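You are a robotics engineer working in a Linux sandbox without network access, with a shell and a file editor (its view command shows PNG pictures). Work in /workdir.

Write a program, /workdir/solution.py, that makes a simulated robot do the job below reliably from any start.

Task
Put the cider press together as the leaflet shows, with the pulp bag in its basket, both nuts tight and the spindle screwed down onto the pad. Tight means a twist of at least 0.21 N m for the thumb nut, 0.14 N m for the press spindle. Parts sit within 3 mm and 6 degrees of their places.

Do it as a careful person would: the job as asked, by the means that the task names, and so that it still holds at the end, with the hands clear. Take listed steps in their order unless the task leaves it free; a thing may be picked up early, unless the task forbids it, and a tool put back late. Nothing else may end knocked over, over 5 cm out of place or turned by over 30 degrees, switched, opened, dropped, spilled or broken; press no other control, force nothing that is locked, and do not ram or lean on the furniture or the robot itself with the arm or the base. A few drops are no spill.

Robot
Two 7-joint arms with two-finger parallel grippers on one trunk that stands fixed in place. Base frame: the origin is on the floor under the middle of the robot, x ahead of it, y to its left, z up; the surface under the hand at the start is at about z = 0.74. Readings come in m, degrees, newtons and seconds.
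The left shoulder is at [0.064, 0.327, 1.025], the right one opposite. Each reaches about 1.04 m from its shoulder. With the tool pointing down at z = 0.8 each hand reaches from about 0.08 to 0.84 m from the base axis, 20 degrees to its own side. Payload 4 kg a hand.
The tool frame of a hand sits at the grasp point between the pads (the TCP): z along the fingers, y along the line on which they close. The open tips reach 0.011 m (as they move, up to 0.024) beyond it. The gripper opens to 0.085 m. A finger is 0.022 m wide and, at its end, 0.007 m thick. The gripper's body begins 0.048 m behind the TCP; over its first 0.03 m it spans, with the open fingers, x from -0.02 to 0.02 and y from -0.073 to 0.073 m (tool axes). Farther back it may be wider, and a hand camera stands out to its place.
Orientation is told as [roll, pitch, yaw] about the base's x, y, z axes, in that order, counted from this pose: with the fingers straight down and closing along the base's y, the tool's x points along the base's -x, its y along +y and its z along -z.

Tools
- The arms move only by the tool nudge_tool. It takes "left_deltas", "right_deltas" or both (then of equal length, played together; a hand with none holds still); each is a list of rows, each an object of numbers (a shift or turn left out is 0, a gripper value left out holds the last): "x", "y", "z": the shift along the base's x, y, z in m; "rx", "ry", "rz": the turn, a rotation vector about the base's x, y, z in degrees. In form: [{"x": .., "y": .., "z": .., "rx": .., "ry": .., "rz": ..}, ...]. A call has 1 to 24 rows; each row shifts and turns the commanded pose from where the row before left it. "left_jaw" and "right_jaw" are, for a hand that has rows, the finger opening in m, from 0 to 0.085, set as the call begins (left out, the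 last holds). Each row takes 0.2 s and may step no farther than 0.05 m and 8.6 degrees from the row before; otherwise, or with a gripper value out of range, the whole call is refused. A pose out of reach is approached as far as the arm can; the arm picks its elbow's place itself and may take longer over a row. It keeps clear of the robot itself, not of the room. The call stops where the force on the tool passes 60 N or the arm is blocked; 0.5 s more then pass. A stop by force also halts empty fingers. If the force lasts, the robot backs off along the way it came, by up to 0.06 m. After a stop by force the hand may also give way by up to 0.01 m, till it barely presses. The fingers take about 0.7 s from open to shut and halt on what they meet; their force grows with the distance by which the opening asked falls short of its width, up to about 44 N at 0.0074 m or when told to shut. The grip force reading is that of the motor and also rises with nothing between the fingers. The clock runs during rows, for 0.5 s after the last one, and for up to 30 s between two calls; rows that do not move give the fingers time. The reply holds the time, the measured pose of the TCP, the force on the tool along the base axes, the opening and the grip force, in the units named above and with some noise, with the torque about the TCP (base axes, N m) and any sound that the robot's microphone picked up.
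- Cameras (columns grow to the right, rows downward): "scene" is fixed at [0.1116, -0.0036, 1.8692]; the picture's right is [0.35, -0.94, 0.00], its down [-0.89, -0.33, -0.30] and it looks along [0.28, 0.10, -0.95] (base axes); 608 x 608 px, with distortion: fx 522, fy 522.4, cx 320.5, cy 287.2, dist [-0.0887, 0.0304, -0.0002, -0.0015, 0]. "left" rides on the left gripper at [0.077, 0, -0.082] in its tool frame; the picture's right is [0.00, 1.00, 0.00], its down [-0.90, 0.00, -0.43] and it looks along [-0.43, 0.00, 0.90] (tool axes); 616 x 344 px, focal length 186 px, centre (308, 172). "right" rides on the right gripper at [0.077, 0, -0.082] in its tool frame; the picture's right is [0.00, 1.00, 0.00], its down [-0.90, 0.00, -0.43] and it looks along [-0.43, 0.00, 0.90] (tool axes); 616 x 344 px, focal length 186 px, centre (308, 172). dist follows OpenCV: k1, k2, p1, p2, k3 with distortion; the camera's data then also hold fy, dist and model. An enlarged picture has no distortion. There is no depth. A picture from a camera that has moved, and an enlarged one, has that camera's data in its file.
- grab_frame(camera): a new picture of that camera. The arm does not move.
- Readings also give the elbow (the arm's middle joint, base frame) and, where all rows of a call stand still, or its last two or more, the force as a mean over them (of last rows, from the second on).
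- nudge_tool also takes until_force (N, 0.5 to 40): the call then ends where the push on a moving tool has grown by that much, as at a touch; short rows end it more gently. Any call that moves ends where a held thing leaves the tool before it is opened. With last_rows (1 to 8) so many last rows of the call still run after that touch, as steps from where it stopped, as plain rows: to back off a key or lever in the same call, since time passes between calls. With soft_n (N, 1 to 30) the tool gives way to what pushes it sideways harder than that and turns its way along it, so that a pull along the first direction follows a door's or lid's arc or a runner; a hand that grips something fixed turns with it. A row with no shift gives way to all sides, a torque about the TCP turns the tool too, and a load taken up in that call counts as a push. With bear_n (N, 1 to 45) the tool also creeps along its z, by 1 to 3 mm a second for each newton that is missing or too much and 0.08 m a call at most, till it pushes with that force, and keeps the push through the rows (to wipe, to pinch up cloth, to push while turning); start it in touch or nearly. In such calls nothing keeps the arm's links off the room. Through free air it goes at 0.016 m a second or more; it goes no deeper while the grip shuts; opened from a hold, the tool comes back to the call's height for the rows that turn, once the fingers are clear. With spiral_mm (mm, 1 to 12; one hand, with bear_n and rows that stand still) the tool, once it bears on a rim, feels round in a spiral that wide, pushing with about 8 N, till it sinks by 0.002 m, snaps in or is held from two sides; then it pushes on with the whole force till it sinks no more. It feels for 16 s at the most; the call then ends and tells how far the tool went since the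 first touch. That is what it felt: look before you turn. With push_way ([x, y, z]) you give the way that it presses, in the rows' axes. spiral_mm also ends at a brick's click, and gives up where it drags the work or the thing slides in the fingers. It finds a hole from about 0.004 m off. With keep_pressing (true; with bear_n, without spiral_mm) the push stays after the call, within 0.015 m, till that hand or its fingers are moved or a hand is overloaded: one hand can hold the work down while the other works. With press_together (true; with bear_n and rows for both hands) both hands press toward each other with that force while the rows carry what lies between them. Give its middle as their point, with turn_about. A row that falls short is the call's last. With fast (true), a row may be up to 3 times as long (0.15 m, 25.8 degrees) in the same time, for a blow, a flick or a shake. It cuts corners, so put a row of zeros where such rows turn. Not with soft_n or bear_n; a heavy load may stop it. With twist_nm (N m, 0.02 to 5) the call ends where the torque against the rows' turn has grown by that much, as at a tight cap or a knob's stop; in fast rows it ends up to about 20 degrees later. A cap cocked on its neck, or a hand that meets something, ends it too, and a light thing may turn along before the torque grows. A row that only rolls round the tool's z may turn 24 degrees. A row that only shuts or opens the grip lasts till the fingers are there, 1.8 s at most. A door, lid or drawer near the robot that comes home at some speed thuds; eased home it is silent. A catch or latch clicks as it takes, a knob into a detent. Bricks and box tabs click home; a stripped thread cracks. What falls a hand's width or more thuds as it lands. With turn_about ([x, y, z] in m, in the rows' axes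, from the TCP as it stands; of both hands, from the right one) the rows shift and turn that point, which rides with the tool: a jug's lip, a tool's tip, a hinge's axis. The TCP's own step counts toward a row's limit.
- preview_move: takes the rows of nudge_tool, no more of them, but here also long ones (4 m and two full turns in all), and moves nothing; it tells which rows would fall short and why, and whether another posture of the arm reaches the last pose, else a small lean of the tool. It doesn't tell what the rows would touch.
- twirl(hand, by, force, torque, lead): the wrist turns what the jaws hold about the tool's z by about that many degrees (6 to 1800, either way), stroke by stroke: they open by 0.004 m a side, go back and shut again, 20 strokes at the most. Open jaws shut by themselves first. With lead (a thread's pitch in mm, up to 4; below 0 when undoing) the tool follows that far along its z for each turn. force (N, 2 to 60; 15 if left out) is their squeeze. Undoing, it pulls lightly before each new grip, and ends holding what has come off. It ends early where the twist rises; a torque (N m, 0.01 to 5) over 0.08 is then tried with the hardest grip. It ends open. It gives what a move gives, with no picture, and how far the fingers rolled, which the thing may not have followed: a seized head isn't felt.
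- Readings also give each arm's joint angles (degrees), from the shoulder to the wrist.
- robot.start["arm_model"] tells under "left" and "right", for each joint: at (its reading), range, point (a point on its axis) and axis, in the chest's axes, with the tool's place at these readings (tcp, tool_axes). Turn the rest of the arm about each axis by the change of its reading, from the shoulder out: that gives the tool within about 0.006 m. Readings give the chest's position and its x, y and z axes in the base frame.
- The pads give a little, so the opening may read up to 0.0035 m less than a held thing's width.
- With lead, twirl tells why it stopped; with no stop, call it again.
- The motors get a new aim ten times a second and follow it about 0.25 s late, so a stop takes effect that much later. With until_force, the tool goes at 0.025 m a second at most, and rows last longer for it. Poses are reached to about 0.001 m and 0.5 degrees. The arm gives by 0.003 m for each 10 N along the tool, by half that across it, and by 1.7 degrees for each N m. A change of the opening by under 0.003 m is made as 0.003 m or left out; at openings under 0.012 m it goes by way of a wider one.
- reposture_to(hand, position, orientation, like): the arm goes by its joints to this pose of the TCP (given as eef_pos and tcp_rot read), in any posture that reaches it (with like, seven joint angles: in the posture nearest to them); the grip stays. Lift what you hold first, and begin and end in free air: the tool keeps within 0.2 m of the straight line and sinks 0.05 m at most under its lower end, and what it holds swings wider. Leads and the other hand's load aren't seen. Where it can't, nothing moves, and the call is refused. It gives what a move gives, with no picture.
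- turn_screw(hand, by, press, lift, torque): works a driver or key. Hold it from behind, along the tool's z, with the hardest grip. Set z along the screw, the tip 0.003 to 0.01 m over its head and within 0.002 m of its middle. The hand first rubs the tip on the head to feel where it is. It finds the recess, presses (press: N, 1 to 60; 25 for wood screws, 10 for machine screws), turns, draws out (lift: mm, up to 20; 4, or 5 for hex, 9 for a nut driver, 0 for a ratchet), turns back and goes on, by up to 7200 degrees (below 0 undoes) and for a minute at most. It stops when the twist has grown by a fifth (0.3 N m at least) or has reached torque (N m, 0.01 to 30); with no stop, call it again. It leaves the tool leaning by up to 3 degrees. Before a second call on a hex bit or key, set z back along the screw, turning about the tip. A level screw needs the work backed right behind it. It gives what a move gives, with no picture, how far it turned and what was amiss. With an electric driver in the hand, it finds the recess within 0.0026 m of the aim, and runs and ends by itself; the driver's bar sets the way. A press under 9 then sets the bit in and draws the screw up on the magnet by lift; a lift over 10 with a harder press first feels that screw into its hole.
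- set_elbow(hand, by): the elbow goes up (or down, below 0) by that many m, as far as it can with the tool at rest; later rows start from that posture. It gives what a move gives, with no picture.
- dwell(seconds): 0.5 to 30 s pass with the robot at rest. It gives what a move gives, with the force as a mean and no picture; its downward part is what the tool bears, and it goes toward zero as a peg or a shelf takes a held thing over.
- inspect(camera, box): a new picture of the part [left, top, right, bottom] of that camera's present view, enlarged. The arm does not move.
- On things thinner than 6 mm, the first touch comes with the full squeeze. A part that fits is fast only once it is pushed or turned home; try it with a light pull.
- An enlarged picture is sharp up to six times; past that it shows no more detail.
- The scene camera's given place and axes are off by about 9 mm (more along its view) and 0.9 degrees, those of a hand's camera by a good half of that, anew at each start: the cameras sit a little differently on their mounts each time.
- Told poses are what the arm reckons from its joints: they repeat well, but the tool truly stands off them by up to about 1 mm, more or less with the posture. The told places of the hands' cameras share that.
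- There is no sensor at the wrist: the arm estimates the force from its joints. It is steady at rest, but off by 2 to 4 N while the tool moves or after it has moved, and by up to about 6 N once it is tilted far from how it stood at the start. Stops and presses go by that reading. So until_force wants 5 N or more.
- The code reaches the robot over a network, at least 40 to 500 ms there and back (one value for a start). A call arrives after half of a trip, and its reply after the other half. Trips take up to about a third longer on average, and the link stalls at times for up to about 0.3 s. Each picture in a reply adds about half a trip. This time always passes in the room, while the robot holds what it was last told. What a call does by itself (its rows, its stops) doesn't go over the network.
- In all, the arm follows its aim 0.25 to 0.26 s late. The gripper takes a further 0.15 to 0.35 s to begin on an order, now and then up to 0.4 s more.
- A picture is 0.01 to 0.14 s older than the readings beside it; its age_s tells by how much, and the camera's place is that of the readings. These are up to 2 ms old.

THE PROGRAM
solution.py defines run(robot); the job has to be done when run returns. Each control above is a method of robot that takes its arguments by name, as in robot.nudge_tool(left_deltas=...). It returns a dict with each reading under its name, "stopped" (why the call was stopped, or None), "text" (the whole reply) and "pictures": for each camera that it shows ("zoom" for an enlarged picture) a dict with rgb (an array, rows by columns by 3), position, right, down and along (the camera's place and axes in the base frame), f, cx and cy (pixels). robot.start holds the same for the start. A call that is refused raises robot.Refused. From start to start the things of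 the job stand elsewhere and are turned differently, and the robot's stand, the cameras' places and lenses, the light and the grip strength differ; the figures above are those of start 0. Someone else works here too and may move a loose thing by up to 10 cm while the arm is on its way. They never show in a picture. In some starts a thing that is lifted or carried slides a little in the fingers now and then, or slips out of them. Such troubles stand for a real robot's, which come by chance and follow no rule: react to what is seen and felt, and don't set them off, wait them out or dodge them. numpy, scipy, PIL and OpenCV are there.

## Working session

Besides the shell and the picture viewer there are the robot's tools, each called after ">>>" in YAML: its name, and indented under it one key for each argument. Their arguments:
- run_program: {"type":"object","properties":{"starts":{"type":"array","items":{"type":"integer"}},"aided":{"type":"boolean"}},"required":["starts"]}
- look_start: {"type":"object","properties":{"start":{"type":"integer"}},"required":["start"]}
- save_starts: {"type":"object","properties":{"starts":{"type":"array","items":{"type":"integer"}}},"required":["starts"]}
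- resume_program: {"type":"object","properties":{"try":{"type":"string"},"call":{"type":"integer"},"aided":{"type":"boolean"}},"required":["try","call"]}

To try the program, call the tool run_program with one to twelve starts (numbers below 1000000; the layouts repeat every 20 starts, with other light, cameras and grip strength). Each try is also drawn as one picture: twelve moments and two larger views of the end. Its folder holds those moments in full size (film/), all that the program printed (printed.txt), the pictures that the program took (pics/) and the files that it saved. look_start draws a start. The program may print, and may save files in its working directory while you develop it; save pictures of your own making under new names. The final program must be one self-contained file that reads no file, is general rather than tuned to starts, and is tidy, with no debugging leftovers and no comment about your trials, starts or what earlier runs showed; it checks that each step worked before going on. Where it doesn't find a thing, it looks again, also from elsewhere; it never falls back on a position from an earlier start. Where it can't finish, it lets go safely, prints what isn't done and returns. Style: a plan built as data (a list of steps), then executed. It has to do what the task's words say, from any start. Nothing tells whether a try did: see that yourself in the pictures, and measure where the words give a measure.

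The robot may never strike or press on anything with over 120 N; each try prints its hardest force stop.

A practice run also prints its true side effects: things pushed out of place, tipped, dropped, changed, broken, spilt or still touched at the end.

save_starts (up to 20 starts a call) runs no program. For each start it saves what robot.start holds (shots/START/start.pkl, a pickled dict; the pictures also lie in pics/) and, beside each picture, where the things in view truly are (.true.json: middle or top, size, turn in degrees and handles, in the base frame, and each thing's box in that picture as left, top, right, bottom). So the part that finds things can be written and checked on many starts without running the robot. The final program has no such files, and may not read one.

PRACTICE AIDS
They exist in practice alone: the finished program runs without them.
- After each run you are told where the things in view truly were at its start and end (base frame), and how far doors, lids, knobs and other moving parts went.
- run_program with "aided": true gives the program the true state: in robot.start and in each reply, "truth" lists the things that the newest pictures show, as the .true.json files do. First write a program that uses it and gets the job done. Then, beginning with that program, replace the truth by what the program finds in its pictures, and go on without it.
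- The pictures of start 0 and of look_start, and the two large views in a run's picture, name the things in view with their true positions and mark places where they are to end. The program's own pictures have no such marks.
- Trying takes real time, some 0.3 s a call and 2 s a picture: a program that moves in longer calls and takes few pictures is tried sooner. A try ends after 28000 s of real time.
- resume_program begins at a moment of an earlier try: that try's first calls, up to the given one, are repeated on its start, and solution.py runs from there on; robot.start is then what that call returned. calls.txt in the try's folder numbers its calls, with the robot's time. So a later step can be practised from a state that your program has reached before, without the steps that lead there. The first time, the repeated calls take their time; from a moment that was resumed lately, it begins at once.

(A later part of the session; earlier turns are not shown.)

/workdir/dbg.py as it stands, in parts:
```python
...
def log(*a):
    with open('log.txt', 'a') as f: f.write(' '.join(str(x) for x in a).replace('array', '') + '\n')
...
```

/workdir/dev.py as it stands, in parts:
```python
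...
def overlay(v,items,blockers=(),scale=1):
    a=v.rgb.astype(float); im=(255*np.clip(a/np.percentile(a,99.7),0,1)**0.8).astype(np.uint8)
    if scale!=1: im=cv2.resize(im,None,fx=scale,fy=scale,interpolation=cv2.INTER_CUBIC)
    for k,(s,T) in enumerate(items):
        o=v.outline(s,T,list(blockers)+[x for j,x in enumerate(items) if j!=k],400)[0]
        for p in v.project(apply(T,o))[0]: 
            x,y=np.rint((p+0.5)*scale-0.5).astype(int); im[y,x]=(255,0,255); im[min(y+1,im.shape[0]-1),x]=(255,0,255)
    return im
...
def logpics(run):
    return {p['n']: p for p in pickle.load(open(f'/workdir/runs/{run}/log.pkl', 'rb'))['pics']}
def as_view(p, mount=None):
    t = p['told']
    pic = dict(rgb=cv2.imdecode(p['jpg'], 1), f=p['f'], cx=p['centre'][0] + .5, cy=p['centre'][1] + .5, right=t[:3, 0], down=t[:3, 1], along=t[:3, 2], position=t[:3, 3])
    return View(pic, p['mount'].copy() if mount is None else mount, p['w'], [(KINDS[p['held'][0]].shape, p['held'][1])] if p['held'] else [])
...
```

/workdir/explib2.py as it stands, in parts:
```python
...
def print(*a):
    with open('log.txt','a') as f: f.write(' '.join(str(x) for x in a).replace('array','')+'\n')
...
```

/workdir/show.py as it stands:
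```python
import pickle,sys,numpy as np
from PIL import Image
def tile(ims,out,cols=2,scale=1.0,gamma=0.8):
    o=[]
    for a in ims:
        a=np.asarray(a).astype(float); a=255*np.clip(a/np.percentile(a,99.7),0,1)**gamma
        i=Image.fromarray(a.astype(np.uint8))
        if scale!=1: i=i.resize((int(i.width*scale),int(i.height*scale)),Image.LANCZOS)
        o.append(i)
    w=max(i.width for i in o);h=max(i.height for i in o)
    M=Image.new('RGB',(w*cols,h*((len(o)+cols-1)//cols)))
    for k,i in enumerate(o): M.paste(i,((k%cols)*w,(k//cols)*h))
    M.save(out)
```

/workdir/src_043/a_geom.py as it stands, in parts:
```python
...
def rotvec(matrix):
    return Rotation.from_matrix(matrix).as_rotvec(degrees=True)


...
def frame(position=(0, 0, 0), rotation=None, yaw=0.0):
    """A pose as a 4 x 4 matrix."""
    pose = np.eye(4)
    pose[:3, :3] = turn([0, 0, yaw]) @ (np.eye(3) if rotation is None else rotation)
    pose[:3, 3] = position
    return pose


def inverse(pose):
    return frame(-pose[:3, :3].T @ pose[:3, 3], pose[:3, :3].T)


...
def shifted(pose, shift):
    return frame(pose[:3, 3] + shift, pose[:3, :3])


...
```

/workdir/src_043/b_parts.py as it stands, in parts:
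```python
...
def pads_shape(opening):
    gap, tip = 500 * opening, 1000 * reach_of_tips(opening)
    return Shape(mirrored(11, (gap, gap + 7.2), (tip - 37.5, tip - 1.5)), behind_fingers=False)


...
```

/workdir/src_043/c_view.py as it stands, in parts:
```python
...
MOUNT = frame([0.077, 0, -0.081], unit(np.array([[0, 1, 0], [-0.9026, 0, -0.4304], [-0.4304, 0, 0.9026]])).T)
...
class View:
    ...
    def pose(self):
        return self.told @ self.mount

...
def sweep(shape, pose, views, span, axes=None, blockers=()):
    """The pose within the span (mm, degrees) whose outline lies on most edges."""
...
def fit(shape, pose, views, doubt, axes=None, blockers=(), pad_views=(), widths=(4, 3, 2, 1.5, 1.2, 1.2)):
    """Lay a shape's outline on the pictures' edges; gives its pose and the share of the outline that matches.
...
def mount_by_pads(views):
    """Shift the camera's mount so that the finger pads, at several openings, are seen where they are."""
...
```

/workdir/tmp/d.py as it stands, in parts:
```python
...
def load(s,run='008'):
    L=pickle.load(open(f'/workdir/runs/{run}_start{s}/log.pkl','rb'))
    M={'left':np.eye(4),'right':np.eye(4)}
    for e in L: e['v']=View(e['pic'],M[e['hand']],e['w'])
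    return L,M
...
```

```bash
cd /workdir && cat dev.py; cat build.py; head -c 5000 runs/053_start150/log.txt
```

```text
import glob,pickle,sys
for f in sorted(glob.glob('/workdir/src/[a-y]_*.py')): exec(compile(open(f).read(),f,'exec'))
from show import tile
np.set_printoptions(precision=4,suppress=True,linewidth=160)
def overlay(v,items,blockers=(),scale=1):
    a=v.rgb.astype(float); im=(255*np.clip(a/np.percentile(a,99.7),0,1)**0.8).astype(np.uint8)
    if scale!=1: im=cv2.resize(im,None,fx=scale,fy=scale,interpolation=cv2.INTER_CUBIC)
    for k,(s,T) in enumerate(items):
        o=v.outline(s,T,list(blockers)+[x for j,x in enumerate(items) if j!=k],400)[0]
        for p in v.project(apply(T,o))[0]: 
            x,y=np.rint((p+0.5)*scale-0.5).astype(int); im[y,x]=(255,0,255); im[min(y+1,im.shape[0]-1),x]=(255,0,255)
    return im
def crop(v,im,s,T,pad=15):
    p=v.project(apply(T,s.corners()))[0]; a=np.clip(p.min(0)-pad,0,v.size-2).astype(int); b=np.clip(p.max(0)+pad,a+2,v.size).astype(int)
    return im[a[1]:b[1],a[0]:b[0]]
KINDS = {k.name: k for k in list(globals().values()) if isinstance(k, Kind)}
def logpics(run):
    return {p['n']: p for p in pickle.load(open(f'/workdir/runs/{run}/log.pkl', 'rb'))['pics']}
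def as_view(p, mount=None):
    t = p['told']
    pic = dict(rgb=cv2.imdecode(p['jpg'], 1), f=p['f'], cx=p['centre'][0] + .5, cy=p['centre'][1] + .5, right=t[:3, 0], down=t[:3, 1], along=t[:3, 2], position=t[:3, 3])
    return View(pic, p['mount'].copy() if mount is None else mount, p['w'], [(KINDS[p['held'][0]].shape, p['held'][1])] if p['held'] else [])
def drawn(p, scale=1, names=None, pads=True):
    v = as_view(p)
    items = [(KINDS[n].shape, v.tool @ p['held'][1] if h and p['held'] else T) for n, T, h in p['things'] if names is None or n in names]
    return overlay(v, items + [(pads_shape(v.opening), v.tool)] * pads, scale=scale)
#!/usr/bin/env python3
"""build.py [final] | [last=K] [resume=runs/xxx:K] [extra=file]"""
import sys,glob,pickle,zlib,base64
a=dict(x.split('=') if '=' in x else (x,1) for x in sys.argv[1:])
s='\n'.join(open(f).read() for f in sorted(glob.glob('/workdir/src/[a-z]_*.py')))
if 'final' not in a:
    s+=open('/workdir/dbg.py').read()
    if 'last' in a: s+=f"\nLAST={a['last']}\n"
    if 'skip' in a: s+='\nSKIP=True\n'
    if 'resume' in a:
        d,k=a['resume'].split(':'); sn=pickle.load(open(d+'/log.pkl','rb'))['snaps'][int(k)]
        if 'call' in a: sn['n']=int(a['call']); sn['sync']=True
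        if 'fallen' in a:
            P=[p for p in pickle.load(open(d+'/log.pkl','rb'))['pics'] if p['n']<=sn['n']][-1]
            sn['things']=[(t[0],p[1],None,None,0) if t[0]==a['fallen'].replace('_',' ') and abs(t[1]-p[1])[:3,3].max()>0.03 else (t[0],p[1],*t[2:]) for t,p in zip(sn['things'],P['things'])]
        s+=f"\nRESUME={base64.b64encode(zlib.compress(pickle.dumps(sn)))!r}\n"; print('resume at call',sn['n'])
    if 'extra' in a: s+=open(a['extra']).read()
open('/workdir/solution.py','w').write(s); compile(s,'solution.py','exec')
STEP 0 find the parts after call 0 cpu 1
#1 nudge_ l deltas=12r[-22.9,309.3,-20.1,0.0,0.0,89.9] t=3.2 p=[419.4 450.7 1079.5] e=[-0.6 0.7 -0.5][-0.1 -0.2 0. ] F=[0 1 -1] Tz=0.09 w=85.3 q=[-21 8 -2 90 0 82 109]
#2 repost l t=5.0 p=[420. 450.1 1079.8] e=[0. 0.1 -0.2][-0.2 0.1 -0.1] F=[0 1 -1] Tz=0.06 w=85.3 q=[-37 10 -22 88 4 82 105]
#3 nudge_ r deltas=12r[-80.4,-240.4,70.7,0.0,0.0,-90.1] t=8.2 p=[419.5 -450.2 1080.4] e=[-0.5 -0.2 0.4][-0. -0.1 -0.2] F=[0 0 0] Tz=0.03 w=85.3 q=[-47 12 -36 89 7 81 101]
#4 nudge_ l deltas=5r[60.0,112.6,-24.7,-2.8,-0.1,0.1] jaw=0.085 t=10.1 p=[479.6 562.5 1055.1] e=[-0.4 -0.2 0. ][0.4 0. 0.3] F=[0 0 -1] Tz=-0.01 w=85.3 q=[-43 25 -20 72 6 85 114]
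#5 inspec l box=[90, 0, 526, 244]
#6 nudge_ l deltas=8r[0.0,-234.2,-10.3,-9.0,0.0,0.0] jaw=0.085 t=12.7 p=[479.8 327.8 1044.8] e=[-0.2 -0.7 0.1][0.6 -0.1 0.1] F=[0 1 -1] Tz=0.09 w=85.3 q=[-28 18 -27 87 -4 77 93]
#7 inspec l box=[90, 0, 526, 244]
#8 nudge_ l deltas=8r[0.0,-230.0,0.0,0.0,0.0,-0.0] jaw=0.085 t=15.3 p=[479.7 98.4 1044.4] e=[-0.3 -0.1 -0.3][0.4 0. 0.2] F=[-1 1 -1] Tz=0.06 w=85.3 q=[1 22 -31 82 2 73 60]
#9 inspec l box=[90, 0, 526, 244]
#10 nudge_ l deltas=1r[0.0,0.0,0.0,0.0,0.0,0.0] jaw=0.085 t=16.4 p=[479.6 98.7 1044.9] e=[-0.4 0.2 0.2][0.2 -0.2 0.1] F=[-1 1 -1] Tz=0.05 w=85.3 q=[1 22 -31 82 1 73 60]
#11 inspec l box=[160, 160, 456, 325]
#12 nudge_ l deltas=1r[0.0,0.0,0.0,0.0,0.0,0.0] jaw=0.06 t=18.2 p=[479.6 98.7 1044.8] e=[-0.4 0.2 0.1][0.2 -0.1 0.1] F=[-1 1 -1] Tz=0.06 w=60.5 q=[1 22 -31 82 1 73 60]
#13 inspec l box=[180, 165, 436, 308]
#14 nudge_ l deltas=13r[-49.9,-54.8,-14.9,6.9,-8.0,-98.3] jaw=0.085 t=30.4 p=[430.9 44.1 1030.7] e=[0.8 0.4 0.8][-0.1 -0.3 -0.2] F=[0 0 0] Tz=0.02 w=85.3 q=[7 30 -52 79 24 81 130]
#15 inspec l box=[147, 21, 506, 222]
#16 nudge_ l deltas=13r[0.0,-0.0,0.0,-0.0,-0.0,100.0] jaw=0.085 t=34.0 p=[430.5 44. 1030.9] e=[0.4 0.3 1. ][0.1 -0.1 0.4] F=[-1 1 -1] Tz=-0.07 w=85.3 q=[20 24 -27 80 11 79 40]
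#17 inspec l box=[144, 35, 481, 223]
#18 nudge_ l deltas=11r[0.0,0.0,0.0,0.0,-0.0,85.0] jaw=0.085 t=37.1 p=[429.9 43.8 1031.1] e=[-0.2 0.1 1.2][-0.1 0.2 -0. ] F=[0 1 -1] Tz=0.07 w=85.3 q=[32 22 -9 80 3 78 -38]
#19 inspec l box=[124, 12, 502, 223]
#20 nudge_ l deltas=11r[-0.0,0.0,0.0,0.0,0.0,85.0] jaw=0.085 t=40.4 p=[430.3 43.4 1030.5] e=[0.2 -0.3 0.6][-0.4 0.2 0.4] F=[-1 0 0] Tz=-0.05 w=85.3 q=[43 22 8 81 -4 78 -117]
#21 inspec l box=[162, 31, 477, 207]
   calfit 0.71
CAL left [  0.5   5.7 -14.2   0.4  -0.2   0.1] [ 0.41 -0.17  0.11] 10.1s
#22 nudge_ l deltas=22r[-10.1,406.3,50.1,-0.0,0.0,-171.7] t=46.9 p=[418.7 451.3 1081.3] e=[-1.3 1.3 1.3][0.1 -0.2 -0.3] F=[0 0 -1] Tz=-0.11 w=85.3 q=[-13 8 7 90 -1 82 110]
#23 repost l t=49.1 p=[420.4 449.8 1080. ] e=[0.4 -0.2 0. ][0. 0.2 -0.1] F=[0 0 -1] Tz=-0.03 w=85.3 q=[-37 10 -22 88 4 82 105]
#24 nudge_ r deltas=5r[60.0,-112.7,-24.9,3.0,0.0,0.0] jaw=0.085 t=50.7 p=[480. -562.4 1055.6] e=[-0. 0.2 0.5][0.2 0.2 0. ] F=[0 0 1] Tz=0.11 w=85.3 q=[-49 28 -32 72 12 85 109]
#25 inspec r box=[90, 0, 526, 244]
#26 nudge_ r deltas=8r[0.0,234.2,-10.3,9.0,0.0,0.0] jaw=0.085 t=53.5 p=[479.2 -327.4 1044.6] e=[-0.8 1.1 -0.2][0.1 0.2 -0.3] F=[0 0 0] Tz=0.13 w=85.3 q=[-36 21 -39 87 1 76 88]
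#27 inspec r box=[90, 0, 526, 244]
#28 nudge_ r deltas=8r[0.0,230.0,0.0,-0.0,-0.0,-0.0] jaw=0.085 t=56.0 p=[480. -98. 1045.1] e=[-0. 0.5 0.3][0. 0.2 -0.3] F=[1 0 0] Tz=0.09 w=85.3 q=[-4 25 -40 82 6 72 56]
#29 inspec r box=[90, 0, 526, 244]
#30 nudge_ r deltas=1r[0.0,0.0,0.0,0.0,0.0,0.0] jaw=0.085 t=57.2 p=[480. -98.3 1044.9] e=[-0. 0.2 0.1][0.2 0.2 -0.3] F=[1 0 0] Tz=0.07 w=85.3 q=[-4 25 -40 82 6 72 56]
#31 inspec r box=[160, 160, 456, 325]
#32 nudge_ r deltas=1r[0.0,0.0,0.0,0.0,0.0,0.0] jaw=0.06 t=58.9 p=[480. -98.3 1044.9] e=[-0. 0.2 0.1][0.2 0.2 -0.3] F=[1 0 0] Tz=0.08 w=60.1 q=[-4 25 -40 82 6 72 56]
#33 inspec r box=[180, 165, 436, 308]
#34 nudge_ r deltas=14r[-52.3,139.8,-14.9,-6.3,-8.3,105.6] jaw=0.085 t=69.1 p=[428.5 40.8 1028.8] e=[0.8 -0.5 -1.1][0.1 0.1 0. ] F=[1 0 1] Tz=-0.12 w=85.3 q=[18 41 -58 67 34 88 126]
#35 inspec r box=[117, 9, 525, 237]
#36 nudge_ r deltas=13r[0.0,0.0,0.0,0.0,0.0,-100.0] jaw=0.085 t=72.7 p=[428.5 41.3 1029.8] e=[0.8 -0. -0.1][-0. 0.1 0. ] F=[1 0 0] Tz=0.03 w=85.3 q=[26 35 -35 68 19 84 37]
#37 inspec r box=[128, 12, 504, 223]
#38 nudge_ r deltas=11r[0.0,-0.0,0.0,0.0,0.0,-85.0] jaw=0.085 t=76.6 p=[427.8 42. 1029.3] e=[0.1 0.7 -0.6][-0.1 0.1 -0.2] F=[1 0 0] Tz=-0.07 w=85.3 q=[37 32 -15 68 8 82 -40]
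#39 inspec r box=[103, 0, 520, 233]
#40 nudge_ r deltas=11r[-0.0,-0.0,0.0,0.0,-0.0,-85.0] jaw=0.085 t=79.8 p=[427.6 41.7 1029. ] e=[-0.1 0.4 -0.9][0.1 -0.2 -0.2] F=[1 0 0] Tz=0.03 w=85.3 q=[48 30 5 69 -2 81 -118]
#41 inspec r box=[113, 19, 499, 235]
   calfit 0.74
CAL right [-0.1 -1.7 -4.7  0.  -0.   0.1] [ 0.02 -0.01  0.1 ] 6.8s
STEP 1 set the pocket ring round the boss after call 41 cpu 39
CHOOSE pocket ring left [49.8895 20.6649 24.    ] yaw 151 lean 0 final 0.2s
#42 nudge_ r deltas=21r[-7.7,-491.3,50.1,-0.0,-0.0,164.4] t=106.6 p=[419.3 -449.8 1078.9] e=[-0.7 0.2 -1.1]
```

```bash
cd /workdir && cat > tmp/cal150.py <<'EOF'
from dev import *
P = logpics(sys.argv[1] if len(sys.argv)>1 else '053_start150')
print(sorted(P)[:20])
ims=[]
for ns in ((11,13),(31,33)):
    mount=np.eye(4)
    views=[as_view(P[n],mount) for n in ns]
    found=[]
    for view, depth in itertools.product(views, range(-20, 21, 4)):
        shape, axes = pads_shape(view.opening), frame(view.tool[:3, 3], view.pose[:3, :3])
        seen = sweep(shape, shifted(view.tool, axes[:3, 2] * depth / 1000), [view], (18, 18, 3, 0, 0, 0), axes)
        change = inverse(view.tool) @ fit(shape, seen, [view], (2, 2, 2, 0.5, 0.5, 0.5), axes)[0]
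        shares = [fit(pads_shape(v.opening), v.tool @ change, [v], (0.3, 0.3, 0.3, 0, 0, 0), widths=(1.5, 1.2))[1] for v in views]
        print(ns, round(view.opening,3), depth, np.round(-1000*change[:3,3]@MOUNT[:3,:3],1), np.round(shares,2))
    mount_by_pads(views)
    print('pads', mount[:3,3]*1000)
    for v in views: ims.append(overlay(v,[(pads_shape(v.opening),v.tool)],scale=1.3))
    for n in ns:
        v=as_view(P[n], P[max(P)]['mount'].copy()) if 0 else None
cv2.imwrite('tmp/o.png', cv2.cvtColor(np.vstack([np.hstack(ims[:2]),np.hstack(ims[2:])]),cv2.COLOR_RGB2BGR))
EOF
./py tmp/cal150.py; grep -n "pads_shape" -A14 src/b_parts.py | head -50
```

```text
[5, 7, 9, 11, 13, 15, 17, 19, 21, 25, 27, 29, 31, 33, 35, 37, 39, 41, 44, 52]
(11, 13) 0.085 -20 [  0.7 -10.1  20.2] [0.27 0.25]
(11, 13) 0.085 -16 [-3.7 -0.6 17.9] [0.29 0.18]
(11, 13) 0.085 -12 [ 0.  -6.8 11.4] [0.27 0.26]
(11, 13) 0.085 -8 [ 0.  -6.8 11.4] [0.27 0.26]
(11, 13) 0.085 -4 [ 0.1 -3.4  3.9] [0.34 0.32]
(11, 13) 0.085 0 [ 0.1 -3.4  4. ] [0.34 0.31]
(11, 13) 0.085 4 [  0.2   3.9 -11. ] [0.5  0.49]
(11, 13) 0.085 8 [  0.    5.2 -13.6] [0.6  0.62]
(11, 13) 0.085 12 [  0.    5.2 -13.6] [0.6  0.62]
(11, 13) 0.085 16 [  0.    5.2 -13.6] [0.6  0.62]
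(11, 13) 0.085 20 [  0.1  10.1 -23.9] [0.36 0.3 ]
(11, 13) 0.06 -20 [  0.  -12.1  22. ] [0.21 0.28]
(11, 13) 0.06 -16 [  0.  -12.1  22. ] [0.21 0.28]
(11, 13) 0.06 -12 [ 0.  -7.5 11.6] [0.24 0.29]
(11, 13) 0.06 -8 [ 0.1 -7.6 11.7] [0.24 0.29]
(11, 13) 0.06 -4 [ 0.1 -4.9  6.7] [0.27 0.31]
(11, 13) 0.06 0 [ 0.1  1.  -5.6] [0.39 0.48]
(11, 13) 0.06 4 [ 0.1  1.1 -5.8] [0.39 0.46]
(11, 13) 0.06 8 [  0.1   5.  -14. ] [0.58 0.62]
(11, 13) 0.06 12 [  0.1   5.  -14. ] [0.58 0.62]
(11, 13) 0.06 16 [  0.1   5.  -14. ] [0.58 0.62]
(11, 13) 0.06 20 [ -2.7   2.7 -22.8] [0.29 0.5 ]
pads [  0.043    5.1933 -13.6176]
(31, 33) 0.085 -20 [ -0.2 -11.6  16. ] [0.38 0.33]
(31, 33) 0.085 -16 [ -0.2 -11.6  16. ] [0.38 0.33]
(31, 33) 0.085 -12 [-0.3 -9.8 12.1] [0.38 0.32]
(31, 33) 0.085 -8 [-0.2 -5.8  3.6] [0.42 0.38]
(31, 33) 0.085 -4 [-0.2 -4.9  1.8] [0.51 0.38]
(31, 33) 0.085 0 [-0.2 -4.9  1.8] [0.51 0.38]
(31, 33) 0.085 4 [-0.2 -1.7 -4.8] [0.61 0.56]
(31, 33) 0.085 8 [-0.2 -1.7 -4.8] [0.61 0.56]
(31, 33) 0.085 12 [  3.4  -4.7 -11.6] [0.52 0.27]
(31, 33) 0.085 16 [ -0.2   1.4 -11.4] [0.45 0.32]
(31, 33) 0.085 20 [ -0.2   5.  -19. ] [0.35 0.27]
(31, 33) 0.06 -20 [ 3.7  2.1 16.3] [0.16 0.36]
(31, 33) 0.06 -16 [ -0.2 -11.6  15.5] [0.37 0.34]
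(31, 33) 0.06 -12 [ 3.8  4.4 11.3] [0.17 0.39]
(31, 33) 0.06 -8 [-0.1 -6.3  4.4] [0.41 0.43]
(31, 33) 0.06 -4 [-0.1 -6.3  4.4] [0.4  0.43]
(31, 33) 0.06 0 [-0.2 -1.8 -4.5] [0.61 0.56]
(31, 33) 0.06 4 [-0.2 -1.8 -4.5] [0.61 0.56]
(31, 33) 0.06 8 [-0.2 -1.8 -4.5] [0.61 0.56]
(31, 33) 0.06 12 [ -0.2   3.2 -15.1] [0.37 0.34]
(31, 33) 0.06 16 [  2.5  -4.7 -12.5] [0.27 0.51]
(31, 33) 0.06 20 [ -0.2   4.8 -18.5] [0.35 0.29]
pads [-0.2022 -1.7152 -4.7708]
128:def pads_shape(opening):
129-    gap, tip = 500 * opening, 1000 * reach_of_tips(opening)
130-    return Shape(mirrored(11, (gap, gap + 7.2), (tip - 37.5, tip - 1.5)), behind_fingers=False)
131-
132-
133-@functools.lru_cache(None)
134-def gripper_shape(opening):
135-    """The gripper as it hides things from its camera, a little larger than it is."""
136-    gap, tip = 500 * opening, 1000 * reach_of_tips(opening)
137-    return Shape([], box((-22, 22), (-40, 40), (-120, -48))
138-                 + mirrored(12, (gap - 0.7, gap + 8.5), (tip - 39, tip))
139-                 + mirrored(9, (gap + 6, gap + 16), (tip - 45, tip - 4))
140-                 + mirrored(21, (gap, gap + 22), (tip - 60, tip - 36))
141-                 + mirrored(21, (gap, 75), (-80, tip - 52)))
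142-
```

View /workdir/tmp/o.png

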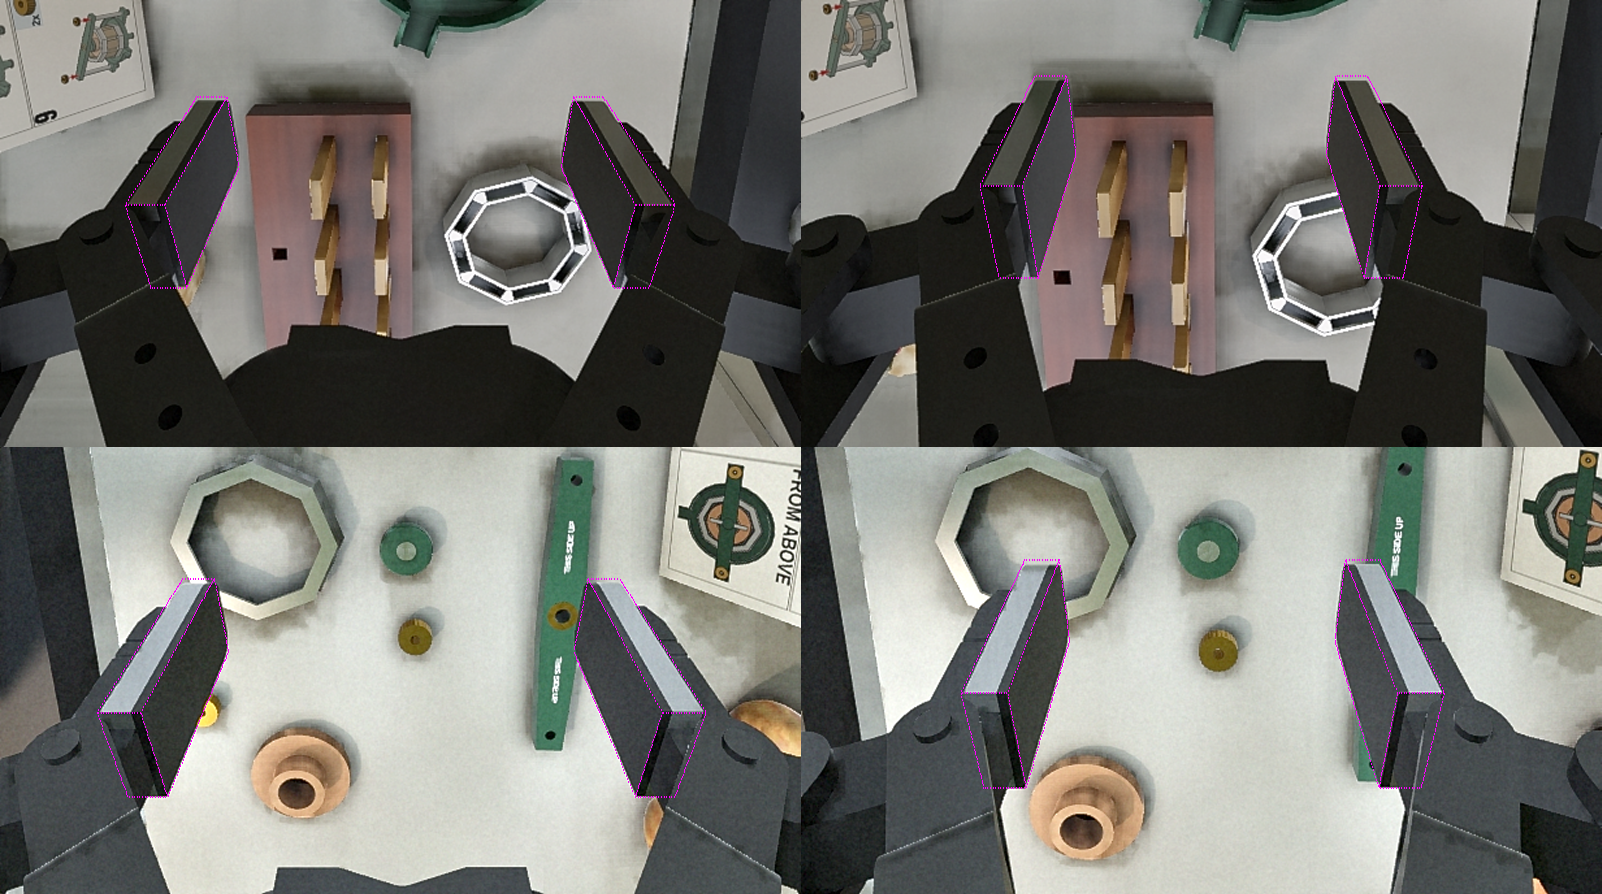

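```bash
cd /workdir && cat S; grep -n "^STEP\|HOLD\|LOWER\|SITS\|SETBACK\|refine\|mark\|CHOOSE" runs/053_start150/log.txt | head -90 | cut -c1-200
```

```text
#!/bin/bash
# S run step [width]: short log of one step
awk -v k=$2 '/^STEP/{on=($2==k)} on' runs/$1/log.txt | sed 's/ q=\[[^]]* \([-0-9]*\)\]/ q7=\1/; s/ t=[0-9.]*//; s/nudge_ //; s/deltas=//; s/stopped in row [0-9]* ([a-z]* hand): //; s/until_force/uf/; s/-0\.0\b/0/g; s/0\.0\b/0/g' | grep -v inspec | grep -E -v '^#[0-9]+ . [^ ]* (jaw=[0-9.]* )?(uf=8 )?p=[^S]*$' | sed 's/  */ /g' | cut -c1-${3:-190}
1:STEP 0 find the parts after call 0 cpu 1
47:STEP 1 set the pocket ring round the boss after call 41 cpu 39
48:CHOOSE pocket ring left [49.8895 20.6649 24.    ] yaw 151 lean 0 final 0.2s
52:   refine pocket ring [-4.   0.4 -0.   0.   0.  -0.2] 0.6
53:   refine pocket ring [-0.9  0.9  0.   0.   0.   2.4] 0.59
67:HOLD 0.9s [ 1.2  0.3 11.4  0.6  0.  -0.1]  PRIOR 
68:   refine press base [ 1.3 -2.6  0.   0.   0.  -0.8] 0.62
75:LOWER True [ 0.3  0.1 -5. ]
79:   refine pocket ring [-1.8 -1.9  0.   0.   0.  -0.1] 0.56
82:STEP 2 stand stave 1 in its pocket after call 64 cpu 41
83:CHOOSE stave left (0, 0, 92) yaw 91 lean 0 final 0.2s
86:   refine stave [ 1.6  0.6 -0.   0.   0.  -0.1] 0.91
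103:HOLD 0.1s [ 0.   0.1  9.8 -0.   0.   0. ]  PRIOR 
104:   refine press base [-1.1  0.2  0.   0.   0.   0.1] 0.54
105:   refine pocket ring [-3.2 -0.3  0.   0.   0.  -0.4] 0.58
112:LOWER False [ 0.6  0.1 16.9]
122:HOLD 0.1s [-0.   0.  -0.1  0.   0.   0. ]  PRIOR 
123:   refine press base [-0.1 -0.1 -0.   0.   0.   0. ] 0.54
124:   refine pocket ring [-0.5 -0.1  0.   0.   0.   0.1] 0.6
130:LOWER True [ 1.  -0.4 -4. ]
134:   refine stave [-0.7 -2.1  0.   0.   0.   0.1] 0.43
137:STEP 3 stand stave 2 in its pocket after call 102 cpu 45
138:CHOOSE stave left (0, 0, 92) yaw 90 lean 0 final 0.1s
141:   refine stave [ 1.  -0.5 -0.   0.   0.  -0.2] 0.83
159:HOLD 0.1s [ 0.   0.   7.5  0.  -0.   0. ]  PRIOR 
160:   refine press base [ 0.1 -0.1  0.   0.   0.  -0.1] 0.56
161:   refine pocket ring [-0.8 -1.3  0.   0.   0.  -0.2] 0.58
170:LOWER False [ 0.7  0.3 17.9]
180:HOLD 0.1s [-0.   0.  -0.2  0.   0.  -0. ]  PRIOR 
181:   refine press base [-0.4 -0.  -0.   0.   0.  -0.1] 0.56
182:   refine pocket ring [ 0.  -0.3  0.   0.   0.   0.6] 0.6
190:LOWER False [ 0.1  0.4 17.1]
200:HOLD 0.1s [ 0.   0.  -0.1 -0.  -0.  -0. ]  PRIOR 
201:   refine press base [-0.1 -0.1  0.   0.   0.  -0.1] 0.56
202:   refine pocket ring [-0.3 -0.2  0.   0.   0.   0.1] 0.6
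210:LOWER False [ 1.3 -0.5 16.7]
220:HOLD 0.1s [ 0.   0.  -0.3  0.   0.  -0. ]  PRIOR 
221:   refine press base [-0.  -0.1  0.   0.   0.   0.1] 0.57
222:   refine pocket ring [-0.4 -0.   0.   0.   0.   0.4] 0.6
228:LOWER False [ 0.6 -0.4 16.7]
238:HOLD 0.2s [ 0.   0.  -0.1 -0.   0.   0. ]  PRIOR 
239:   refine press base [-0.   0.1  0.   0.   0.   0.1] 0.57
240:   refine pocket ring [-0.1 -0.   0.   0.   0.   0. ] 0.6
247:LOWER False [ 0.5  0.2 16. ]
256:HOLD 0.2s [ 0.  -0.   4.2  0.  -0.  -0. ]  PRIOR 
264:LOWER True [-0.5  0.1 -6.5]
267:CHOOSE stave left (0, 0, 92) yaw 135 lean 0 final 0.0s
295:   refine stave [-12.   -3.5  -0.    0.   -0.   -2. ] 0.55
296:   refine stave [-1.9  0.9  0.   0.   0.  -9.8] 0.77
297:   refine stave [-2.3 -7.5  0.   0.   0.  -2.2] 0.27
298:   refine stave [4.  0.9 0.  0.  0.  2.6] 0.24
299:   refine stave [-2.7 -8.1  0.   0.   0.  -5.7] 0.31
300:   refine stave [6.3 2.9 0.  0.  0.  2.7] 0.23
301:   refine stave [-2.7  5.8  0.   0.   0.  -1.6] 0.34
302:   refine stave [0.1 3.5 0.  0.  0.  4.5] 0.22
303:   refine stave [-2.2 -0.2  0.   0.   0.  -1.6] 0.34
304:   refine stave [ 3.6  5.   0.   0.   0.  -0.8] 0.34
305:   refine stave [-0.   0.  -1.2  0.   0.6  0. ] 0.39
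306:   refine stave [-0.6 -0.3  3.7  0.5  0.3 -5.8] 0.43
307:   refine stave [-0.9 -2.7 -2.7 -2.9  1.7  5.9] 0.41
308:   refine stave [0.2 0.  2.8 0.  0.6 0. ] 0.33
309:   refine stave [-5.1  0.   0.3  0.   2.7  0. ] 0.35
310:   refine stave [13.2  0.   2.1  0.  -7.1 -0. ] 0.37
311:   refine stave [-2.5  0.  -2.2  0.   0.8  0. ] 0.48
312:   refine stave [1.3 0.  1.5 0.  0.7 0. ] 0.47
313:   refine stave [ 0.   1.  -2.6 -1.3 -0.  -0. ] 0.34
314:   refine stave [-0.   2.9  2.1  6.6  0.   0. ] 0.32
315:   refine stave [ 0.  -8.9 -6.4 -8.3 -0.  -0. ] 0.41
316:   refine stave [ 0.  -4.7  4.7 -8.3 -0.  -0. ] 0.41
327:   refine stave [-0.3 -0.  -0.   0.   0.  -0.1] 0.77
328:   refine stave [-0.3 -0.  -0.   0.   0.  -0. ] 0.77
329:   refine stave [-0.3 -0.   0.   0.   0.  -0. ] 0.77
330:   refine stave [-0.3 -0.  -0.   0.   0.  -0. ] 0.77
331:   refine stave [-0.3 -0.   0.   0.   0.  -0. ] 0.77
332:   refine stave [-0.3 -0.  -0.   0.   0.  -0. ] 0.77
333:   refine stave [-0.3 -0.   0.   0.   0.  -0. ] 0.77
334:   refine stave [-0.3 -0.   0.   0.   0.  -0. ] 0.77
335:   refine stave [-0.3 -0.   0.   0.   0.  -0. ] 0.77
336:   refine stave [-0.3 -0.   0.   0.   0.   0. ] 0.77
337:   refine stave [-0.3 -0.   0.   0.   0.   0. ] 0.77
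338:   refine stave [-0.3 -0.   0.   0.   0.   0. ] 0.77
339:   refine stave [-0.2 -0.   0.   0.   0.  -0. ] 0.77
340:   refine stave [-0.2 -0.  -0.   0.   0.  -0.2] 0.77
342:CHOOSE stave left (0, 0, 92) yaw 134 lean 8 final 0.0s
374:   refine stave [ 0.6  0.1 -0.   0.   0.  -0. ] 0.8
375:   refine stave [ 0.6 -0.  -0.   0.   0.  -9.9] 0.8
376:   refine stave [ 1.2 -8.8  0.   0.   0.   7.7] 0.34
377:   refine stave [-2.  -9.  -0.   0.   0.   9.7] 0.33
378:   refine stave [ 2.5  1.7  0.   0.   0.  -8.6] 0.25
379:   refine stave [-1.1  1.   0.   0.   0.  -0.2] 0.21
```

```bash
cd /workdir && cat dbg.py | head -150; cat runs/053_start150/printed.txt | tail -12 | cut -c1-300
```

```text
# ---- development harness
import pickle, time as _time, traceback, base64, zlib
np.set_printoptions(suppress=True, linewidth=200, precision=4)
_print = print
def log(*a):
    with open('log.txt', 'a') as f: f.write(' '.join(str(x) for x in a).replace('array', '') + '\n')
def print(*a): log('PRINT', *a); _print(*a)
PICS = []; STATE = {'n': 0, 'truth': None, 'job': None}
def short(v):
    if isinstance(v, list) and v and isinstance(v[0], dict):
        return f"{len(v)}r" + str([round(sum(r.get(k, 0) for r in v) * m, 1) for k, m in (('x', 1e3), ('y', 1e3), ('z', 1e3), ('rx', 1), ('ry', 1), ('rz', 1))]).replace(' ', '')
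    return round(v, 4) if isinstance(v, float) else v
class Spy:
    def __init__(s, robot): s.r = robot; s.start = robot.start; s.Refused = robot.Refused; STATE['truth'] = robot.start.get('truth')
    def __getattr__(s, name):
        def call(**k):
            r = getattr(s.r, name)(**k); STATE['n'] += 1
            if r.get('truth'): STATE['truth'] = r['truth']
            h = k.get('hand') or k.get('camera') or ('left' if 'left_deltas' in k else 'right')
            t = f"  #{STATE['n']} {name[:6]} {h[0]} " + ' '.join(f"{a.replace(h + '_', '')}={short(v)}" for a, v in k.items() if a not in ('hand', 'camera', 'like', 'position', 'orientation'))
            if h + '_eef_pos' in r:
                arm = [a for a in STATE['job'].arms if a.side == h][0]
                R = Rotation.from_euler('xyz', r[h + '_tcp_rot'], degrees=True).as_matrix() @ TOOL_DOWN
                t += f" t={r['time_s']} p={(1e3 * (r[h + '_eef_pos'] - arm.offset)).round(1)} e={(1e3 * (r[h + '_eef_pos'] - arm.offset - arm.aim[:3, 3])).round(1)}{rotvec(R @ arm.aim[:3, :3].T).round(1)} F={np.round(r[h + '_ft_force']).astype(int)} Tz={r[h + '_wrist_torque'][2]} w={r[h + '_gripper_width'] * 1e3:.1f} q={np.round(r[h + '_joint angles']).astype(int)}"
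                extra = (r['text'].split('chest axes')[-1] + '\n').split('\n', 1)[-1]
                extra = ' | '.join(l for l in extra.split('\n') if l.strip() and not l.startswith('truth') and l != r['stopped'])[:400]
                if r['stopped'] or extra: t += f" STOP={(r['stopped'] or '').replace('the force on the tool changed by as much as was asked', 'felt').split('; the commanded')[0][:140]} {extra}"
            log(' '.join(t.split()).replace('[ ', '['))
            return r
        return call
def d6(a, b):
    D = inverse(a) @ b
    return np.r_[1e3 * D[:3, 3], rotvec(D[:3, :3])].round(1)
def true_of(thing):
    T = [t for t in STATE['truth'] or [] if t['name'] == thing.kind.name and 'centre' in t]
    if not T: return ''
    c = apply(thing.pose, thing.kind.shape.corners().mean(0) * ([1, 1, 1] if thing.kind is BASE else UP)); t = min(T, key=lambda t: np.linalg.norm(t['centre'] - c))
    return f"true-est {(1e3 * (t['centre'] - c)).round(1)} yaw {wrap(t['yaw'] - yaw_of(thing.pose), thing.kind.period or 1):.1f} tilt {t.get('tilt')} c {t['centre']}"
def after(cls, name, fn):
    old = getattr(cls, name)
    def new(s, *a, **k):
        t0 = _time.process_time(); pre = fn.pre(s, *a, **k) if hasattr(fn, 'pre') else None
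        r = old(s, *a, **k); fn(s, r, pre, _time.process_time() - t0, *a, **k); return r
    setattr(cls, name, new)
def _pic(s, v, pre, dt, *a, **k):
    PICS.append(dict(n=STATE['n'], hand=s.side, jpg=cv2.imencode('.png', v.rgb)[1], f=v.f, centre=v.centre, told=v.told, mount=s.mount.copy(), w=s.opening, held=s.held and (s.held.kind.name, s.hold),
                     things=[(t.kind.name, t.pose.copy(), t.held) for t in s.scene.things], truth=STATE['truth']))
after(Arm, 'picture', _pic)
after(Job, 'calibrate', lambda s, r, pre, dt, arm, v: log('CAL', arm.side, d6(np.eye(4), arm.mount), np.round(rotvec(arm.mount[:3, :3]), 2), f'{dt:.1f}s'))
after(Job, 'survey', lambda s, r, pre, dt: [log('FOUND', t.kind.name, t.pose[:3, 3].round(3), round(yaw_of(t.pose)), round(lean_of(t.pose)), true_of(t)) for t in s.scene.things if t.kind is not STAVE])
def _loc(s, r, pre, dt, t, v): log('LOCATE', t.kind.name, d6(pre, t.pose), true_of(t), f'{dt:.1f}s')
_loc.pre = lambda s, t, v: t.pose
after(Job, 'locate', _loc)
def _hold(s, r, pre, dt, arm, v): log('HOLD', f'{dt:.1f}s', d6(np.eye(4), frame([0, 0, -0.018]) @ arm.hold @ inverse(pre) @ frame([0, 0, 0.018])), true_of(Thing(arm.held.kind, v.tool @ arm.hold)), 'PRIOR', true_of(Thing(arm.held.kind, v.tool @ pre)).split(' tilt')[0])
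_hold.pre = lambda s, arm, v: arm.hold
after(Job, 'check_hold', _hold)
after(Job, 'choose', lambda s, g, pre, dt, t, p: log('CHOOSE', t.kind.name, g.arm.side, g.grip.point, 'yaw', round(yaw_of(g.tool)), 'lean', round(lean_of(g.tool)), 'final' if g.place is p else ('stage', s.seat(g.place)[:3, 3], round(lean_of(s.seat(g.place)))), f'{dt:.1f}s'))
after(Job, 'lower', lambda s, r, pre, dt, arm, p, tool, *a: log('LOWER', r, (1e3 * (arm.pose[:3, 3] - tool[:3, 3])).round(1)))
after(Job, 'sits', lambda s, r, pre, dt, t, p, v: log('CONFIRM', t.kind.name, r, d6(most_like(p.entries(s.seat(p)), t.pose), t.pose), true_of(t)))
after(Job, 'catch_thread', lambda s, r, pre, dt, arm, p: log('THREAD', r, (1e3 * (arm.held.pose[:3, 3] - s.seat(p)[:3, 3])).round(1)))
after(Job, 'touch_top', lambda s, r, pre, dt, arm, t, y: log('TOUCH', round(1e3 * (t.pose[2, 3] - s.seat(t.place)[2, 3]), 1)))
after(Job, 'seek', lambda s, r, pre, dt, t: log('SEEK', t.kind.name, t.pose[:3, 3].round(3), round(yaw_of(t.pose)), round(lean_of(t.pose)), true_of(t)))
def _lu(s, r, pre, dt, arm, p, tool): log('LINEUP', d6(tool, r), f'{dt:.1f}s')
after(Job, 'line_up', _lu)
_fit = fit
def fit(shape, pose, views, doubt, *a, **k):
    p, sh = _fit(shape, pose, views, doubt, *a, **k)
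    if STATE.get('verbose') and (any(shape is t.mark for t in TARGETS + [RACK_HOLE] if t) or k.get('widths', (0,))[0] == 8): log('   fit', 'tip' if 'widths' in k else 'mark', d6(pose, p), round(sh, 2))
    if k.get('pad_views'): log('   calfit', round(sh, 2))
    return p, sh
_refine = refine
def refine(kind, pose, views, *a, **k):
    p, sh = _refine(kind, pose, views, *a, **k)
    if STATE.get('verbose') and kind is not RACK: log('   refine', kind.name, d6(pose, p), round(sh, 2))
    return p, sh
_guesses = guesses
def guesses(kind, rest, floor, *a):
    for g in _guesses(kind, rest, floor, *a):
        if STATE.get('verbose') and kind is not RACK and (rest is not kind.rests[0] or floor > TABLE or kind.upsets): log('   guess', kind.name, kind.rests.index(rest), round(g[0], 2), g[1][:3, 3].round(3))
        yield g
KINDS = {k.name: k for k in list(globals().values()) if isinstance(k, Kind)}
TARGETS = [s.details[0] if s.details else None for s in PLAN]
def snapshot(job, k):
    T = job.scene.things
    return dict(k=k, n=STATE['n'], fence=job.scene.fence, outline=job.outline, start=STATE['start'],
                things=[(t.kind.name, t.pose, T.index(t.on) if t.on else None, TARGETS.index(t.place) if t.place else None, job.arms.index(t.arm) if t.arm else None) for t in T],
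                arms=[dict(mount=a.mount.copy(), offset=a.offset, aim=a.aim) for a in job.arms])
RESUME = None; SNAPS = {}; LAST = 99; SKIP = False
_init = Job.__init__
def _new_init(job, spy):
    snap = STATE['snap'] = RESUME and pickle.loads(zlib.decompress(base64.b64decode(RESUME)))
    now = spy.start
    if snap: spy.start = snap['start']
    STATE['start'] = {k: v for k, v in spy.start.items() if k not in ('pictures', 'truth', 'text')}
    STATE['start']['pictures'] = {h: {**spy.start['pictures'][h], 'rgb': np.zeros((9, 9, 3), np.uint8)} for h in ('left', 'right')}
    _init(job, spy); STATE['job'] = job
    if snap:
        STATE['n'] = snap['n']; job.scene.fence = snap['fence']; job.outline = snap['outline']
        job.scene.things = [Thing(KINDS[t[0]], t[1]) for t in snap['things']]
        for t, d in zip(job.scene.things, snap['things']):
            t.on = None if d[2] is None else job.scene.things[d[2]]
            t.place = None if d[3] is None else TARGETS[d[3]]; t.arm = None if d[4] is None else job.arms[d[4]]; t.disturbed = bool(t.arm)
        job.scene.surveyed = True
        for a, d in zip(job.arms, snap['arms']):
            a.mount[:] = d['mount']; a.offset = d['offset']; a.aim = d['aim']
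        r = now if 'left_eef_pos' in now else spy.dwell(seconds=0.5)
        for a in job.arms:
            a.note(r)
            if snap.get('sync'): a.aim = a.pose
Job.__init__ = _new_init
_perform = Job.perform
def _new_perform(job, step):
    k = [s is step for s in PLAN].index(True)
    if STATE['snap'] and k < STATE['snap']['k'] or k > LAST: return
    if k: SNAPS[k] = snapshot(job, k); STATE['verbose'] = True
    if k == LAST: return extra(job)
    if SKIP and step.action is Job.tighten: return
    log('STEP', k, step.text, 'after call', STATE['n'], 'cpu', round(_time.process_time()))
    try: _perform(job, step)
    except Exception:
        log(traceback.format_exc()); raise
Job.perform = _new_perform
_run = run
def run(robot):
    try: _run(Spy(robot))
    except Exception:
        log(traceback.format_exc()); _print(traceback.format_exc()[-600:])
    pickle.dump(dict(pics=PICS, snaps=SNAPS), open('log.pkl', 'wb'))
def extra(job): pass
stand stave 3 in its pocket: the stave does not sit right
stand stave 4 in its pocket: the stave does not sit right
stand stave 5 in its pocket: the stave does not go into its place
stand stave 5 in its pocket: the stave does not go into its place
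stand stave 5 in its pocket: the stave does not go into its place
stand stave 5 in its pocket: the stave does not go into its place
stand stave 6 in its pocket: the stave does not sit right
stand stave 6 in its pocket: the stave does not sit right
stand stave 6 in its pocket: the stave does not go into its place
stand stave 6 in its pocket: the stave is not where it should be
stand stave 6 in its pocket: the fingers met something on their way to the stave
Stopped: the fingers met something on their way to the stave. Not done: stand stave 6 in its pocket; stand stave 7 in its pocket; stand stave 8 in its pocket; set the top hoop on the staves; put the pulp bag in the basket; lay the pressing plate on the bag; set the pressure pad on the plate; lay the
```

```bash
cd /workdir && cat > tmp/offs.py <<'EOF'
from dev import *
for d in sorted(glob.glob('runs/053_*')+glob.glob('runs/043_*')+glob.glob('runs/034_*')+glob.glob('runs/033_*')):
    try: sn=pickle.load(open(d+'/log.pkl','rb'))['snaps'][1]
    except Exception as e: print(d,e); continue
    print(d[5:], *[ (np.round(1e3*a['offset'],1), np.round(1e3*a['mount'][:3,3],1), np.round(rotvec(a['mount'][:3,:3]),1)) for a in sn['arms']], sep=' ')
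EOF
./py tmp/offs.py | sed 's/array//g; s/  */ /g'; grep -n "TABLE" src/a_geom.py src/b_parts.py | head
```

```text
runs/033_start100 [Errno 2] No such file or directory: 'runs/033_start100/log.pkl'
runs/033_start101 [Errno 2] No such file or directory: 'runs/033_start101/log.pkl'
runs/033_start102 [Errno 2] No such file or directory: 'runs/033_start102/log.pkl'
runs/033_start103 [Errno 2] No such file or directory: 'runs/033_start103/log.pkl'
runs/033_start104 [Errno 2] No such file or directory: 'runs/033_start104/log.pkl'
runs/033_start105 [Errno 2] No such file or directory: 'runs/033_start105/log.pkl'
runs/033_start106 [Errno 2] No such file or directory: 'runs/033_start106/log.pkl'
runs/033_start107 [Errno 2] No such file or directory: 'runs/033_start107/log.pkl'
runs/033_start108 [Errno 2] No such file or directory: 'runs/033_start108/log.pkl'
runs/033_start109 [Errno 2] No such file or directory: 'runs/033_start109/log.pkl'
runs/033_start110 [Errno 2] No such file or directory: 'runs/033_start110/log.pkl'
033_start111 (([-0.4, 0.4, -0. ]), ([-4. , -1.1, 1.2]), ([-0. , 0.3, 0.2])) (([-0.4, -0.7, -0.2]), ([-2.4, -0.3, 1.2]), ([-0.1, -0.2, 0. ]))
runs/034_start101 [Errno 2] No such file or directory: 'runs/034_start101/log.pkl'
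runs/034_start108 [Errno 2] No such file or directory: 'runs/034_start108/log.pkl'
runs/034_start111 [Errno 2] No such file or directory: 'runs/034_start111/log.pkl'
runs/034_start112 [Errno 2] No such file or directory: 'runs/034_start112/log.pkl'
runs/034_start113 [Errno 2] No such file or directory: 'runs/034_start113/log.pkl'
runs/034_start114 [Errno 2] No such file or directory: 'runs/034_start114/log.pkl'
runs/034_start115 [Errno 2] No such file or directory: 'runs/034_start115/log.pkl'
runs/034_start116 [Errno 2] No such file or directory: 'runs/034_start116/log.pkl'
runs/034_start117 [Errno 2] No such file or directory: 'runs/034_start117/log.pkl'
034_start118 (([-0.3, -1.1, 0. ]), ([ 2.9, -1.8, -5.1]), ([-0.1, 0.2, -0.1])) (([0.6, 0.6, 0.1]), ([-3.3, -9.4, -4.9]), ([-0.1, -0.3, -0.3]))
runs/034_start119 [Errno 2] No such file or directory: 'runs/034_start119/log.pkl'
runs/034_start120 [Errno 2] No such file or directory: 'runs/034_start120/log.pkl'
runs/043_start108 [Errno 2] No such file or directory: 'runs/043_start108/log.pkl'
runs/043_start116 [Errno 2] No such file or directory: 'runs/043_start116/log.pkl'
runs/043_start118 [Errno 2] No such file or directory: 'runs/043_start118/log.pkl'
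runs/043_start120 [Errno 2] No such file or directory: 'runs/043_start120/log.pkl'
runs/043_start129 [Errno 2] No such file or directory: 'runs/043_start129/log.pkl'
runs/043_start130 [Errno 2] No such file or directory: 'runs/043_start130/log.pkl'
runs/043_start131 [Errno 2] No such file or directory: 'runs/043_start131/log.pkl'
runs/043_start132 [Errno 2] No such file or directory: 'runs/043_start132/log.pkl'
runs/043_start133 [Errno 2] No such file or directory: 'runs/043_start133/log.pkl'
runs/043_start134 [Errno 2] No such file or directory: 'runs/043_start134/log.pkl'
runs/043_start135 [Errno 2] No such file or directory: 'runs/043_start135/log.pkl'
runs/043_start136 [Errno 2] No such file or directory: 'runs/043_start136/log.pkl'
053_start137 (([-1.2, 0.5, 0.2]), ([-3.4, 2.2, -0.9]), ([-0.3, -0.3, -0.2])) (([ 0.4, -0.7, -0.2]), ([ 0.2, -0.2, -1. ]), ([-0.6, 0. , -0.3]))
053_start150 (([-5.1, -0.5, 8.2]), ([ 0.5, 5.7, -14.2]), ([ 0.4, -0.2, 0.1])) (([ 0.7, -0.3, -0.3]), ([-0.1, -1.7, -4.7]), ([ 0. , -0. , 0.1]))
053_start156 (([ 0.5, -0.6, 0.1]), ([-3.2, 5.4, 3.8]), ([ 0.1, -0.2, -0.2])) (([-0.4, 1.2, -0.1]), ([-2.5, 0.5, 2. ]), ([-0.4, 0.5, 0.7]))
053_start157 (([-0.3, -0.6, -0.2]), ([ 1.1, -1.9, -2.1]), ([-0. , -0.2, -0.2])) (([ 0.1, 0.5, -0.3]), ([ 0.3, -0.6, -6.2]), ([-0.1, -0.4, -1.1]))
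053_start161 (([-1. , -0.2, 0. ]), ([-4.2, 4.1, 2.5]), ([-0. , 0. , -0.3])) (([ 0.2, -0.4, -0.4]), ([ 0.8, 3.2, -0.9]), ([ 0.4, -0.2, 0.1]))
053_start162 (([-0.2, -0.9, 0.2]), ([ 5.2, -8. , -3.1]), ([ 0.6, -0.2, -0.1])) (([ 0.5, 0.6, -0.2]), ([-3.2, -7.4, 8.1]), ([ 0.2, -0.3, -0.1]))
053_start163 (([ 0.5, -0.8, 0.4]), ([ 0.9, -1.3, 7.8]), ([-0.4, -0.3, -0.3])) (([0.4, 0.9, 0.2]), ([-0.9, -6.1, -8.6]), ([0.2, 0.2, 0.1]))
053_start164 (([-0.1, 0.7, 0.3]), ([-1.1, -0. , 1.1]), ([ 0.1, 0.6, -0.3])) (([-0.4, -0.5, -0.3]), ([4.1, 1.5, 0. ]), ([ 0.5, -0.4, -0.1]))
src/a_geom.py:22:TABLE = 0.74
src/a_geom.py:23:FLOORS = (TABLE, TABLE + 0.027)         # the table and the top of the rack
```

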